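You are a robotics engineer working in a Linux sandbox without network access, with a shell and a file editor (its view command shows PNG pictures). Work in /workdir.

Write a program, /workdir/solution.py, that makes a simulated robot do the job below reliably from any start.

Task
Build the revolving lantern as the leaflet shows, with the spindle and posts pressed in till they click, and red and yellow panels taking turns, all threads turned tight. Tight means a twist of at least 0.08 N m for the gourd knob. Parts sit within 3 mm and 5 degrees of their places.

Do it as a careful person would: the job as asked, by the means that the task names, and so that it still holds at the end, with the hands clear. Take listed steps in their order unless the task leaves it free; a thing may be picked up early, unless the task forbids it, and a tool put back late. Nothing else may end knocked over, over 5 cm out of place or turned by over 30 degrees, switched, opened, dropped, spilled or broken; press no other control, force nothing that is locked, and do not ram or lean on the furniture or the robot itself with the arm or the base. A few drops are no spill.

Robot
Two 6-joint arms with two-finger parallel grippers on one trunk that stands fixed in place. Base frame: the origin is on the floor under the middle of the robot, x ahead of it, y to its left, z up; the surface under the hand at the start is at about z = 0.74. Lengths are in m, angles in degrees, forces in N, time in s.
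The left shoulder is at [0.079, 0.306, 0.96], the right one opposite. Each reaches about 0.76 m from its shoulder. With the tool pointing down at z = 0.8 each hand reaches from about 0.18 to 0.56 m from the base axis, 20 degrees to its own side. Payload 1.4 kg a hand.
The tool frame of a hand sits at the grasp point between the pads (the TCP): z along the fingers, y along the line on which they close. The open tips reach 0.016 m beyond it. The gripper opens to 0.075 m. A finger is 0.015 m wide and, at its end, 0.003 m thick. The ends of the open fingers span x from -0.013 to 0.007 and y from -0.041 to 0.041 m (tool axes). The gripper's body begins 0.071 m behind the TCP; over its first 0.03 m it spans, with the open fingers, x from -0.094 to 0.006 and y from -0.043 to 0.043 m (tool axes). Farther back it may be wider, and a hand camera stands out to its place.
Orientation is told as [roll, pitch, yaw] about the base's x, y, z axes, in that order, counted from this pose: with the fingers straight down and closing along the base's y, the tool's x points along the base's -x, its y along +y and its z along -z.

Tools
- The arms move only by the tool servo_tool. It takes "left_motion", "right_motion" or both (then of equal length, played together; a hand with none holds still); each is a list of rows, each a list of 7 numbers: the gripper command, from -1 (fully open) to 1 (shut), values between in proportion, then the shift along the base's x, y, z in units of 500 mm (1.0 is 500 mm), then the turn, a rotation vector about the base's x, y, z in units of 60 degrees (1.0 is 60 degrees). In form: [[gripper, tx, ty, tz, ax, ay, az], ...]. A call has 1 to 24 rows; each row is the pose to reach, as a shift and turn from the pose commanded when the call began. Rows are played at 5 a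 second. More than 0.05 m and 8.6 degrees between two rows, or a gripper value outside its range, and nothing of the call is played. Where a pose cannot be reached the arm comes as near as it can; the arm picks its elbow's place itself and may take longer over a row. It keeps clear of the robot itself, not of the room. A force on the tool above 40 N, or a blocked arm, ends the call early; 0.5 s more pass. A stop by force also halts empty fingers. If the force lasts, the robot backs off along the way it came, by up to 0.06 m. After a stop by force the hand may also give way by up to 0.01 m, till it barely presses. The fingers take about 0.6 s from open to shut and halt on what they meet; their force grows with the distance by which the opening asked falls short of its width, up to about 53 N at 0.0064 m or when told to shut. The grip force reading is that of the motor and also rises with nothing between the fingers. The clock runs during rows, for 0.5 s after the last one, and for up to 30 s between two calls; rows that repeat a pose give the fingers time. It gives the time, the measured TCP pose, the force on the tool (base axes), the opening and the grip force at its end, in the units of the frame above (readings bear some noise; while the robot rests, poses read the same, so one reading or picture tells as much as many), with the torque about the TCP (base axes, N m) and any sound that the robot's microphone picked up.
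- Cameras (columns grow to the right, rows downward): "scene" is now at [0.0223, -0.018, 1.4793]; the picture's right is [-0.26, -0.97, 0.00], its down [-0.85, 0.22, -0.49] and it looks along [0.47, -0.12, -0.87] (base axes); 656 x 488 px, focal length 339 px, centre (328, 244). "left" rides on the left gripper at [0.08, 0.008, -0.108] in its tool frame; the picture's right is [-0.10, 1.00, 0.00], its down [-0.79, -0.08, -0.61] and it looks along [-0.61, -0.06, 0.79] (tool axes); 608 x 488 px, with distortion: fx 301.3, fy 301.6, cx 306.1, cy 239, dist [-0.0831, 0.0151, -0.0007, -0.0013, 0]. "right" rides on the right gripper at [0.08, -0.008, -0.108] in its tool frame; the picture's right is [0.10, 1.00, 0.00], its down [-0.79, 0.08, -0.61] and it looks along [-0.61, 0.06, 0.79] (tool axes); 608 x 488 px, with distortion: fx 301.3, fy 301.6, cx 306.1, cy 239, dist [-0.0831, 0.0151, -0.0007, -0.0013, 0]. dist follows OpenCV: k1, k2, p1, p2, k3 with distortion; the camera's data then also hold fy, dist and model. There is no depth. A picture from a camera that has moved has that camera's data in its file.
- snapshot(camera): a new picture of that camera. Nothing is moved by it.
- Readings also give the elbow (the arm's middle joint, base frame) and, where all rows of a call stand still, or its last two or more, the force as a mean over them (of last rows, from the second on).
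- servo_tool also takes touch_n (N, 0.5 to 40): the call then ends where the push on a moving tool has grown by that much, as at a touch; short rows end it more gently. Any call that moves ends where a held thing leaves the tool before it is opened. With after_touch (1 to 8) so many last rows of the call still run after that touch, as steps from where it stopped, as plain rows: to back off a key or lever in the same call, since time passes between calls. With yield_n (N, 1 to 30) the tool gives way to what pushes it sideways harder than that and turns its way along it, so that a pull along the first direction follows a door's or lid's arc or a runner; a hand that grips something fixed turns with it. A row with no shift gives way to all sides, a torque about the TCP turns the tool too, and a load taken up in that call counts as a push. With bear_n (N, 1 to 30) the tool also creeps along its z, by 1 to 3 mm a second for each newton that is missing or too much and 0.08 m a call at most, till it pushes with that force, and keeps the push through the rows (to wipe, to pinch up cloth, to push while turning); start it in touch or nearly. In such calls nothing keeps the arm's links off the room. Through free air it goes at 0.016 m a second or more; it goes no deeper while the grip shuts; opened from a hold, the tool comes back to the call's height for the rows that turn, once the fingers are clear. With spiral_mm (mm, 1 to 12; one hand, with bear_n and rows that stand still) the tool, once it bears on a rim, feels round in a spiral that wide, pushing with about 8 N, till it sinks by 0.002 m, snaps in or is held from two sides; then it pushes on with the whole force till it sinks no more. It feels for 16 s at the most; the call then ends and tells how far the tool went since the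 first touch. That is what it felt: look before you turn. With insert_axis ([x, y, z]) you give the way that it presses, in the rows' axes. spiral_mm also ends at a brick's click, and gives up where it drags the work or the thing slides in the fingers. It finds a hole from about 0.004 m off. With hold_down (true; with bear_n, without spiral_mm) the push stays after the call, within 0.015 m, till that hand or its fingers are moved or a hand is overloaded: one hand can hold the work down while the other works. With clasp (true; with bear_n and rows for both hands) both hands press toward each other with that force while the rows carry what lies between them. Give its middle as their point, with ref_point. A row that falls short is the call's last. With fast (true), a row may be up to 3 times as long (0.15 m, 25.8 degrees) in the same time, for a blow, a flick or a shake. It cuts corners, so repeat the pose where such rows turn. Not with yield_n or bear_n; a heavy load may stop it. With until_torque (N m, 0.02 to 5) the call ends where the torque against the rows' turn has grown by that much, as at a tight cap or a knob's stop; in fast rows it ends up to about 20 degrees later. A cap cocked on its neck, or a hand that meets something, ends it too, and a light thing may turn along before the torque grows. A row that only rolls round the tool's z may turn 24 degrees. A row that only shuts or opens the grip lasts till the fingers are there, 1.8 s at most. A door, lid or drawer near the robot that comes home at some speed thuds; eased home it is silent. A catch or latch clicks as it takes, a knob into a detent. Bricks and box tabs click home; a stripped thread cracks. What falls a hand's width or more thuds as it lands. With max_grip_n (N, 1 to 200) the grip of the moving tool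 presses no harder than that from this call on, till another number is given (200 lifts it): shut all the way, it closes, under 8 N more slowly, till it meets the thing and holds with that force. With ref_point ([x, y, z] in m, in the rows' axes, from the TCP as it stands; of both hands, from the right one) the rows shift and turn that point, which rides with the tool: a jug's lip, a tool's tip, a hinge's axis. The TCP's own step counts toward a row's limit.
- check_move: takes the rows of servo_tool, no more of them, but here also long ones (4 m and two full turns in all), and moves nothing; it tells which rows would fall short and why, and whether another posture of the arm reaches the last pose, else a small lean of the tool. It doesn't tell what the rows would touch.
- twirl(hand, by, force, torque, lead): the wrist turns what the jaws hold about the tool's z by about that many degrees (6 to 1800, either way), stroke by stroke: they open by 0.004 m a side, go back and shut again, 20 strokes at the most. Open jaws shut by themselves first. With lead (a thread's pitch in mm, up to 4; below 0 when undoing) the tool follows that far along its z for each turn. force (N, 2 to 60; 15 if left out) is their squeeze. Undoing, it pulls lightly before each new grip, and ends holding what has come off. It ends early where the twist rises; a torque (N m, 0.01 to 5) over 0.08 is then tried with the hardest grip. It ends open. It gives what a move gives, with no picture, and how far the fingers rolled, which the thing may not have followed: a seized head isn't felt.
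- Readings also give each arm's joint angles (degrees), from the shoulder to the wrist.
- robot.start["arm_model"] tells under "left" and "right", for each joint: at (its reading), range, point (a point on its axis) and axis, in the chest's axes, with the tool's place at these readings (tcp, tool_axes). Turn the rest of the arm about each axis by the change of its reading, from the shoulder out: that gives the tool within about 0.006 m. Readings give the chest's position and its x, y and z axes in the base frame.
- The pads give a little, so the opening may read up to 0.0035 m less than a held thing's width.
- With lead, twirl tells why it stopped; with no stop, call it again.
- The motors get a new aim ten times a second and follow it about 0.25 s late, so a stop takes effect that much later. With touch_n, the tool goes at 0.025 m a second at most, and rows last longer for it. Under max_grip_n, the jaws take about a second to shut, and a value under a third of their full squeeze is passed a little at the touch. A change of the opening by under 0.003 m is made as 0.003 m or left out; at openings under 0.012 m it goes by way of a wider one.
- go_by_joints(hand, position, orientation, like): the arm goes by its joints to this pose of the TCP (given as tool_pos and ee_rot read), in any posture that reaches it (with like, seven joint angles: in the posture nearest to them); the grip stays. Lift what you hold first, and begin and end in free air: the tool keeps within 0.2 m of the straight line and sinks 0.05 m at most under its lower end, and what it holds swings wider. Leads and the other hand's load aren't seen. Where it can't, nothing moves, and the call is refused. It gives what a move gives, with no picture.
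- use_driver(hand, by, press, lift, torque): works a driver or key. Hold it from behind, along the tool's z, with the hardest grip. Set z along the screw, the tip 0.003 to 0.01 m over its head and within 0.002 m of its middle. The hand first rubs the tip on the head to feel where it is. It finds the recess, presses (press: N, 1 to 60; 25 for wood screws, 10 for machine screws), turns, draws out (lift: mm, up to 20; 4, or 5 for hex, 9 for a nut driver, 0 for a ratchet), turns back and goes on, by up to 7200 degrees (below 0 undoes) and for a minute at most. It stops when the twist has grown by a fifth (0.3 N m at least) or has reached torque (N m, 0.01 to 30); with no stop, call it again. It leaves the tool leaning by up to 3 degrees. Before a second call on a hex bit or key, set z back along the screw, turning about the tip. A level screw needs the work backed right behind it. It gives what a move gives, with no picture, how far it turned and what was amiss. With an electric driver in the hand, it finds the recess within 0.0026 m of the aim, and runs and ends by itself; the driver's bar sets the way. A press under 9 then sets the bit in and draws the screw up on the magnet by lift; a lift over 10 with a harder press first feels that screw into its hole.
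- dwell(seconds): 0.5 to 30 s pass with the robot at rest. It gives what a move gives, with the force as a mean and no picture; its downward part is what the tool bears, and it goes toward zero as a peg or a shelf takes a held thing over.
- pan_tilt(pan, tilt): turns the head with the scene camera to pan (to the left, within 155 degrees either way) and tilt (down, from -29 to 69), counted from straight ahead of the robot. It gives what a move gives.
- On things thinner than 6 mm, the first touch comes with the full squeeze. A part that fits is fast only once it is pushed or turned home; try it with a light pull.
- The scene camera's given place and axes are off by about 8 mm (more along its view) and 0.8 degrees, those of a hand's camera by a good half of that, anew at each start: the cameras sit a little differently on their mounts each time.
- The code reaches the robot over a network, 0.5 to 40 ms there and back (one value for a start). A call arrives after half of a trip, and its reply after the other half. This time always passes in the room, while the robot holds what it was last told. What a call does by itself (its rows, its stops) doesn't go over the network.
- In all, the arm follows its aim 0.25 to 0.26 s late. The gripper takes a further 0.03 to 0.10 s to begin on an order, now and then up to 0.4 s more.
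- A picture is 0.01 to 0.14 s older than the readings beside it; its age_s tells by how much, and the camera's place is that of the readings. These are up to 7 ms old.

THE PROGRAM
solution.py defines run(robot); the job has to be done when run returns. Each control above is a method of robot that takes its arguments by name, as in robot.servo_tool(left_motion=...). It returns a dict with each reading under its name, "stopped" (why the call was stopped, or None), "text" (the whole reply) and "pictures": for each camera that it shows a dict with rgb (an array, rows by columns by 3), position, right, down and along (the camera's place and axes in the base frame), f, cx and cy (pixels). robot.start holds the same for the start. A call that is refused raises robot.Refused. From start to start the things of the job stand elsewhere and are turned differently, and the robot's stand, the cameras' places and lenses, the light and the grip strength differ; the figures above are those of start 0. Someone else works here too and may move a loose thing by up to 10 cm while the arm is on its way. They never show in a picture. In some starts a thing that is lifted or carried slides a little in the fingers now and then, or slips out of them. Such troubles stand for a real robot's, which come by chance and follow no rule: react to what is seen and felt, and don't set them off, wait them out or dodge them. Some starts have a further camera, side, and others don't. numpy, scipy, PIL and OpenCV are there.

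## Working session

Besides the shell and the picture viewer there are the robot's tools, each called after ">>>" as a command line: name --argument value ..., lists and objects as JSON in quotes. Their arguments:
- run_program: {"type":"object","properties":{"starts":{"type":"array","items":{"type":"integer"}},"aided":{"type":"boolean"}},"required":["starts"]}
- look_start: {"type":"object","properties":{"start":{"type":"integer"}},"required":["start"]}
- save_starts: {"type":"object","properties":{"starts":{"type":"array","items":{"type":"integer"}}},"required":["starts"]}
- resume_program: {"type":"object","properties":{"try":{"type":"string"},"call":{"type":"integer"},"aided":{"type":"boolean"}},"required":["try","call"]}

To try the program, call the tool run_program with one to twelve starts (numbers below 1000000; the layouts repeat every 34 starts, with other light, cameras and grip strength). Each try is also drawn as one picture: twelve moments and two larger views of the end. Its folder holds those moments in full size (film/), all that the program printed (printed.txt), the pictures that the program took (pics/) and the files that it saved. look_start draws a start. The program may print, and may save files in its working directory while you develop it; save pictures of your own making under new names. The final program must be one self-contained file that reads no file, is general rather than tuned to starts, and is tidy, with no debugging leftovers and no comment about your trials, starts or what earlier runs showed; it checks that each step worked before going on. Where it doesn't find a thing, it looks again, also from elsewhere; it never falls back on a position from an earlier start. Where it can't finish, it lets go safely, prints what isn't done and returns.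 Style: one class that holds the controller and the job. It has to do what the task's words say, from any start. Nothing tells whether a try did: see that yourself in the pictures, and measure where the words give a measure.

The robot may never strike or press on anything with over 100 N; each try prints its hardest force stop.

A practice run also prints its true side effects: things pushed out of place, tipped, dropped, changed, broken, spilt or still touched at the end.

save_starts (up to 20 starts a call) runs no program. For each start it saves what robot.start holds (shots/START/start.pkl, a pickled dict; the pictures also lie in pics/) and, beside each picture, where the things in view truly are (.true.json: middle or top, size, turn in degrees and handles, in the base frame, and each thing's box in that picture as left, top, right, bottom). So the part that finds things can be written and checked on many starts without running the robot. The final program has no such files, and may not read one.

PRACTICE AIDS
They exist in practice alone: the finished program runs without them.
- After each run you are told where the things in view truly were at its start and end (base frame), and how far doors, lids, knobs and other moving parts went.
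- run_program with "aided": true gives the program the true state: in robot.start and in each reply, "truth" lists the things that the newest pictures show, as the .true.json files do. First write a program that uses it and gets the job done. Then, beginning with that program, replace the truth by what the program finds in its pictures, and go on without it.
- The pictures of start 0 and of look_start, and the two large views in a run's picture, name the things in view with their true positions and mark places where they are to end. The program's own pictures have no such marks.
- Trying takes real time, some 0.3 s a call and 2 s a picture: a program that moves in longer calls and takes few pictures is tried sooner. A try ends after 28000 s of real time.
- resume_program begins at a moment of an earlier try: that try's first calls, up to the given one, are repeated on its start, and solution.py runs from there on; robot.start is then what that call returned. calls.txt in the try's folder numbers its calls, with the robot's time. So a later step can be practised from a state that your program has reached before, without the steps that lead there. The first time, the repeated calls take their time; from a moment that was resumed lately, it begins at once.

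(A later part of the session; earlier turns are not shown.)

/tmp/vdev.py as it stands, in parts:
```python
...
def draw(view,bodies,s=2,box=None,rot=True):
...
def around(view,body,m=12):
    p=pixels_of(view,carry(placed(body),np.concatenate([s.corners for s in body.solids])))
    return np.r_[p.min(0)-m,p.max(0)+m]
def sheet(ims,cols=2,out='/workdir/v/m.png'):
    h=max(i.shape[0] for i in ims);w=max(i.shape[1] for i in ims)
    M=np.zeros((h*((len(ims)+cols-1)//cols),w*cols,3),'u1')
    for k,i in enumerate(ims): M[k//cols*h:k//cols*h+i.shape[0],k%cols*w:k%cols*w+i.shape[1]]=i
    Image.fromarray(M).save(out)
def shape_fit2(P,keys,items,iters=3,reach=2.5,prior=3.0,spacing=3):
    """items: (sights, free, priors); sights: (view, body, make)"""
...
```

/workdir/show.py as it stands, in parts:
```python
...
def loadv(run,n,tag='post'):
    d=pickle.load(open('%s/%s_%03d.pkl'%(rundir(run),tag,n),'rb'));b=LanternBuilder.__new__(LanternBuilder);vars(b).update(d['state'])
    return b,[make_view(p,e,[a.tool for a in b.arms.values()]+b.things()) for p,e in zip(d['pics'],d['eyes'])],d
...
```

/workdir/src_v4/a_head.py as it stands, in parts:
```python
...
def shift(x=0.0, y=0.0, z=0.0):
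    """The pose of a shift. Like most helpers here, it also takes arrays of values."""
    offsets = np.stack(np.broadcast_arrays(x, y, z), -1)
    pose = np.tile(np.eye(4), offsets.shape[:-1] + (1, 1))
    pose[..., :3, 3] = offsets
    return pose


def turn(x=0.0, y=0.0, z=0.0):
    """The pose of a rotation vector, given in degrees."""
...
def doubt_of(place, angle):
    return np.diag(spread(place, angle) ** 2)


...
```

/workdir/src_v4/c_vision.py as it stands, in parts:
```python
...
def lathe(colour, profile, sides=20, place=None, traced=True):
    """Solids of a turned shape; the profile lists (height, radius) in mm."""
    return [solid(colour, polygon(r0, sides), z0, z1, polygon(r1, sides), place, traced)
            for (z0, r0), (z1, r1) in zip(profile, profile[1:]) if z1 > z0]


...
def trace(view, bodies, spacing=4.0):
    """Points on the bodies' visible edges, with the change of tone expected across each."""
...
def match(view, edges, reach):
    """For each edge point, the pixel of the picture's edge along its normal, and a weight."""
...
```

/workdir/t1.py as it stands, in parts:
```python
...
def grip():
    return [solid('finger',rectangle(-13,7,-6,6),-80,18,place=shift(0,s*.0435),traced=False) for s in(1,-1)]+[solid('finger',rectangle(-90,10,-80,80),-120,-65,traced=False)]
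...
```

View /workdir/v/m.png

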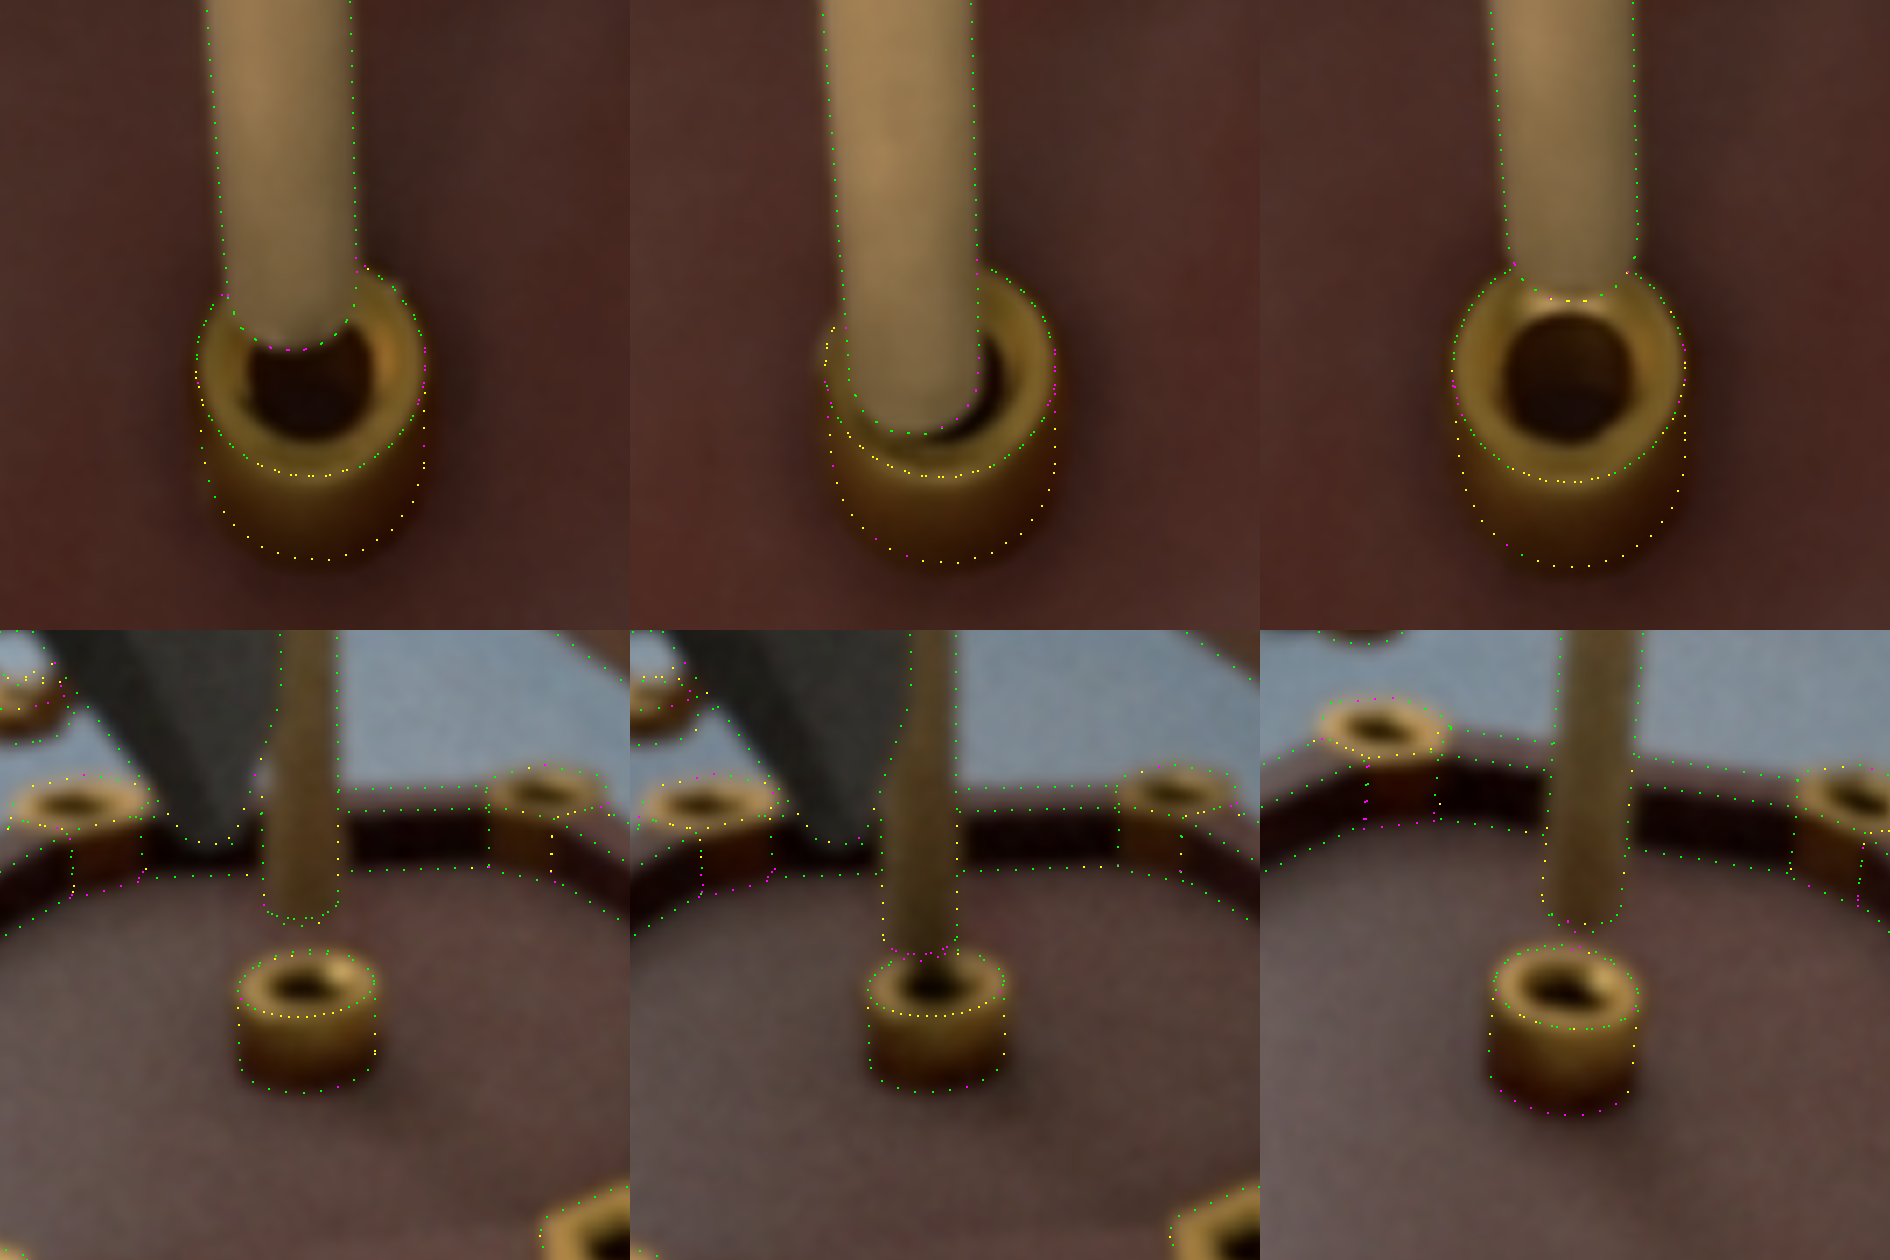

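```bash
cd /workdir && sed -n '/^LOOK #76/,/#108 /p' runs/025_start270/log.txt | cut -c1-125; python3 - <<'EOF'
import glob,re,collections,numpy as np
R=collections.defaultdict(list)
for f in sorted(glob.glob('/workdir/runs/02[45]_start*/log.txt')):
    L=open(f).read().split('\n')
    for i,l in enumerate(L):
        m=re.match(r'rel (\w+) ?\d? \[(.*?)\]',l)
        if m and re.search(r' [345]rows',L[i-1]) and '1rows' in L[i-2]:
            t=np.array(m.group(2).split(),float);R[m.group(1)].append(t)
for k,v in R.items():
    v=np.array(v);e=np.hypot(v[:,0],v[:,1]);print(k,len(v),np.percentile(e,[50,80,95,100]).round(1),np.percentile(v[:,2],[0,50,80,95,100]).round(1))
EOF
```

```text
LOOK #76 left 0.45s tool[ 2.39 -0.18 -0.08  0.32  0.03  0.15] grip[-0.18 -0.07  0.13  0.03  0.26  0.01] all 0.70 base:0.84/10
  #77 t98.0  l 1rows g0 d[  1.7  -3.7 -12.3] r[-0.1 -0.3  0. ] -> [293.8 -81.5 901. ] F[4.2, -4.8, 0.8] M[0.04, 0.03, -0.01] 
LOOK #79 left 0.44s tool[ 0.09  1.07 -0.25  0.06  0.12 -0.16] grip[-0.27 -0.04  0.07 -0.01  0.07  0.02] all 0.70 base:0.83/10
  #80 t99.2  l 1rows g0 d[-0.6 -1.8 -5.8] r[-0.2 -0.2 -0.2] -> [292.5 -83.8 896.6] F[0.2, -0.4, 0.2] M[-0.05, 0.05, -0.04] w3
  #81 t100.0  l 1rows g0 d[ 0.7  0.2 -1.5] r[ 0.1  0.  -0.1] -> [293.5 -84.7 892.9] F[-1.6, 3.0, -0.5] M[0.0, 0.04, -0.02] w3
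  #82 t100.7  l 1rows g0 d[-0.1  0.9  1.5] r[0.1 0.  0.2] -> [293.3 -83.1 893. ] F[-1.8, 1.2, -1.5] M[-0.01, 0.0, 0.0] w3.7  
  #83 t101.5  l 1rows g0 d[ 0.  -0.3  1.4] r[-0.2  0.1  0.1] -> [293.7 -83.7 892.6] F[0.6, -0.7, 0.5] M[0.0, -0.03, -0.02] w3
  #84 t102.8  l 4rows g0 d[ -0.3  -0.2 -11.3] r[0.1 0.  0.1] -> [293.  -83.8 887.5] F[0.2, 0.0, 2.3] M[0.05, 0.02, 0.02] w3.7
rel spindle [ 0.2  -0.41 11.48 -0.04 -0.18 -0.13] seen 0.75
  #85 t103.5  l 1rows g0 d[ 0.   0.4 17. ] r[ 0.  0. -0.] -> [292.6 -83.6 897.8] F[-2.3, 4.9, -1.8] M[-0.05, 0.01, -0.06] w3.
LOOK #87 left 0.45s tool[ 0.63  0.09  1.2  -0.03  0.01  0.03] grip[ 0.14 -0.01 -0.25 -0.04 -0.19  0.02] all 0.70 base:0.84/10
  #88 t104.8  l 1rows g0 d[ 0.7 -0.2 -2.1] r[-0.3 -0.  -0.1] -> [294.7 -84.9 897.5] F[0.8, -2.2, 0.2] M[0.01, 0.01, 0.0] w3.7
  #89 t105.5  l 1rows g0 d[-1.   0.9 -1.3] r[ 0.1  0.2 -0.2] -> [293.5 -83.2 896.1] F[-0.4, 0.5, -0.6] M[0.02, -0.03, 0.0] w3
  #90 t106.2  l 1rows g0 d[-0.1 -0.4 -0.1] r[ 0.  -0.2  0.1] -> [294.  -83.4 895.7] F[0.4, -0.6, 0.7] M[-0.03, -0.01, -0.05] 
  #91 t107.0  l 1rows g0 d[-0.5 -0.3  0.2] r[0.1 0.  0.1] -> [292.8 -84.2 895.3] F[-3.1, 3.9, -1.7] M[-0.03, 0.01, -0.04] w3.
  #92 t108.3  l 4rows g0 d[  0.5   0.  -12.5] r[0.  0.  0.2] -> [293.7 -85.3 889.6] F[1.1, -0.2, 2.9] M[0.1, 0.05, -0.01] w3.
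rel spindle [ 2.18 -0.55 12.4   0.04 -0.47  0.19] seen 0.68
  #93 t109.2  l 1rows g0 d[ 1.   1.2 17. ] r[ 0.  0. -0.] -> [294.1 -81.8 896.5] F[1.6, -2.1, -0.8] M[0.01, 0.02, 0.05] w3.7 
LOOK #95 left 0.39s tool[-0.19 -1.39 -0.21  0.09 -0.05  0.12] grip[ 0.39  0.   -0.44 -0.01 -0.05  0.01] all 0.70 base:0.84/10
  #96 t110.3  l 1rows g0 d[ 2.1  0.4 -1.8] r[-0.3 -0.1  0.1] -> [296.6 -82.4 898.1] F[0.4, -1.2, 0.0] M[0.03, -0.03, 0.04] w3
  #97 t111.1  l 1rows g0 d[-0.3  0.6 -2.2] r[ 0.1  0.1 -0.1] -> [297.3 -83.2 897.4] F[-0.3, -1.2, -0.3] M[0.02, 0.01, -0.02] 
  #98 t111.8  l 1rows g0 d[-0.8  1.3 -1.7] r[ 0.2  0.2 -0.1] -> [295.  -80.5 892.9] F[-0.2, 0.1, -0.4] M[0.01, -0.04, 0.01] w
  #99 t112.5  l 1rows g0 d[ 1.  -0.9  1.9] r[-0.1 -0.3 -0. ] -> [295.8 -81.7 896.2] F[-0.5, -0.4, -1.2] M[0.0, 0.02, -0.03] w
  #100 t113.9  l 4rows g0 d[  0.3  -0.3 -13.7] r[-0. -0. -0.] -> [296.2 -83.2 889.8] F[0.3, -0.6, 4.4] M[0.1, 0.03, 0.03] w3.
rel spindle [ 2.34  0.07 13.18 -0.08 -0.66 -0.01] seen 0.72
  #101 t114.6  l 1rows g0 d[-2.   0.  17.1] r[0. 0. 0.] -> [293.1 -79.5 894.1] F[0.5, 0.3, -1.4] M[-0.04, -0.01, 0.0] w3.7  
LOOK #103 left 0.47s tool[-0.17  1.2   0.13 -0.11 -0.   -0.09] grip[ 0.01 -0.02 -0.01 -0.01 -0.05  0.01] all 0.69 base:0.82/1
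  #104 t115.9  l 1rows g0 d[-0.8 -3.3  0.3] r[-0.5 -0.1 -0.2] -> [293.8 -83.5 896.7] F[-1.4, 3.0, -1.3] M[-0.04, -0.03, 0.01]
  #105 t116.6  l 1rows g0 d[-1.   0.2 -1. ] r[0.  0.1 0.1] -> [292.9 -84.6 897. ] F[-0.7, 2.8, -0.2] M[0.0, -0.02, -0.04] w3.
  #106 t117.4  l 1rows g0 d[-0.3  1.1 -1.2] r[0.1 0.2 0.3] -> [292.4 -83.4 895.7] F[1.0, -0.7, 0.2] M[0.0, -0.02, 0.0] w3.7  
  #107 t118.1  l 1rows g0 d[ 0.1  0.1 -0.2] r[ 0.2  0.1 -0.2] -> [291.4 -83.3 897. ] F[1.9, -3.2, 0.0] M[0.03, 0.03, -0.02] w
  #108 t119.4  l 4rows g0 d[  0.8  -0.3 -14.3] r[ 0.  -0.  -0.1] -> [294.3 -84.9 889.4] F[-0.2, -0.7, 4.0] M[0.09, 0.1, 0.01]
spindle 28 [0.9 2.4 3.2 3.7] [ 4.8 10.2 12.6 13.4 13.4]
ring 15 [0.8 1.4 2.1 2.4] [ 5.6  7.4  9.1  9.9 10.2]
rotor 17 [0.5 0.7 0.9 1. ] [ 9.4 11.3 13.  14.1 14.9]
post 104 [ 0.7  1.3  2.3 10.1] [ 0.2  6.5  8.4 11.3 18.2]
panel 78 [0.8 1.1 1.5 1.8] [116.6 119.5 120.4 121.1 127.1]
crown 13 [0.7 1.  1.3 1.6] [ 2.4  7.4  8.9  9.8 10.4]
knob 21 [1.1 1.7 1.9 2.3] [-0.5  0.9  4.4  4.6  4.6]
```

```bash
cd /workdir && sed -n 28,70p vdev.py
```

```text
    """items: (sights, free, priors); sights: (view, body, make)"""
    P=dict(P);P0=dict(P)
    for it in range(iters):
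        cache={}
        def get(make):
            if make not in cache:
                S=make(P);ed=lambda S:np.concatenate([s.corners[s.edges] for s in S if s.traced]);A=ed(S)
                cache[make]=S,A,np.stack([(ed(make({**P,k:P[k]+.05}))-A)/.05 for k in keys],-1)
            return cache[make]
        H=np.eye(len(keys))/prior**2;g=np.array([(P0[k]-P[k])/prior**2 for k in keys]);res=[]
        for sights,free,pri in items:
            for view,body,make in sights:
                if make: body.solids=get(make)[0]
            for _ in range(2):
                found=[];mk=[]
                for view,body,make in sights:
                    e=trace(view,[body],spacing)
                    if len(e.pixels)<5: continue
                    found.append((view,e,*match(view,e,reach)));mk.append(make)
                adjust(found,free,pri,reach/2.5)
            st=block_diag(*[inverse(f.doubt) for f in free])
            dr=np.concatenate([to_twist(inverse(p)@f.pose) for p,f in zip(pri,free)])
            Hpp=st.copy();Hps=np.zeros((len(st),len(keys)));gp=-st@dr
            for (view,e,goal,w),make in zip(found,mk):
                px,Jp=edge_rows(view,e,free);Js=np.zeros((len(px),len(keys)))
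                if make:
                    S,A,dA=get(make)
                    d=A[:,1]-A[:,0];L=(d*d).sum(1)+1e-14
                    t=(((e.points[:,None]-A[:,0])*d).sum(2)/L).clip(0,1)
                    j=np.linalg.norm(e.points[:,None]-A[:,0]-t[...,None]*d,axis=2).argmin(1);t=t[np.arange(len(j)),j][:,None,None]
                    dP=dA[j,0]*(1-t)+dA[j,1]*t
                    loose=frame(np.eye(4),e.bodies[0]);e2=Record(**{**vars(e),'bodies':[loose]})
                    Js=np.einsum('ni,nik->nk',edge_rows(view,e2,[loose])[1][:,:3],dP)
                miss=((goal-px)*e.normals).sum(1);w=w/(1+(miss/(reach/2.5))**2)**2/1.2**2
                Hpp+=Jp.T@(Jp*w[:,None]);Hps+=Jp.T@(Js*w[:,None]);gp+=Jp.T@(w*miss)
                H+=Js.T@(Js*w[:,None]);g+=Js.T@(w*miss);res.append(miss[w>.1])
            H-=Hps.T@np.linalg.solve(Hpp,Hps);g-=Hps.T@np.linalg.solve(Hpp,gp)
        for k,x in zip(keys,np.linalg.solve(H,g)): P[k]+=x
    sd=np.sqrt(np.diag(np.linalg.inv(H)));res=np.concatenate(res)
    print('rms %.3f n %d'%(res.std(),len(res)),' '.join('%s=%.2f(%.2f)'%(k,P[k],s) for k,s in zip(keys,sd)))
    for sights,_,_ in items:
        for v,b,make in sights:
            if make: b.solids=make(P)
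```

```bash
cd /workdir && cat > t46.py <<'EOF'
from show import *
import re
def make(P):
    S=lathe("steel",[(0,P['R']),(P['h'],P['R'])],32)
    for a in(0,120,240): S+=lathe("red",[(P['h'],P['r']),(P['top'],P['r'])],10,turn(z=a)@shift(P['c']*MM))
    return S
items=[];ims=[]
for f in sorted(glob.glob('/workdir/runs/02[45]_start*/log.txt')):
    for l in open(f):
        m=re.match(r'LOOK #(\d+) .*grip.* ring:([\d.]+)/(\d+)',l)
        if m and int(m.group(3))>140:
            b,vs,d=loadv(f.split('/')[-2],int(m.group(1)));r=b.kit['ring']
            a=[a for a in b.arms.values() if a.load is r]
            if not a or len(vs)<2: continue
            n=len(trace(vs[1],[r]).pixels)
            if n<15: continue
            a[0].grip.doubt=SLID_IN_GRIP+doubt_of(1,3)
            items.append(([(v,r,make) for v in vs],[a[0].grip],[a[0].grip.pose.copy()]))
print(len(items))
P=dict(R=28,h=14,r=4.3,top=31,c=19)
for k in range(3): P=shape_fit2(P,list(P),items,3,3)
sheet([draw(v,[r],5,around(v,r,8)) for it in items[::3][:8] for v,r,_ in it[0]],4)
EOF
python3 t46.py
```

```text
20
rms 0.447 n 4735 R=28.05(0.03) h=14.16(0.17) r=4.96(0.02) top=31.38(0.18) c=20.37(0.03)
rms 0.360 n 4797 R=28.08(0.03) h=14.10(0.16) r=5.00(0.02) top=31.28(0.18) c=20.45(0.03)
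rms 0.358 n 4796 R=28.07(0.03) h=14.11(0.16) r=5.01(0.02) top=31.27(0.18) c=20.45(0.03)
```

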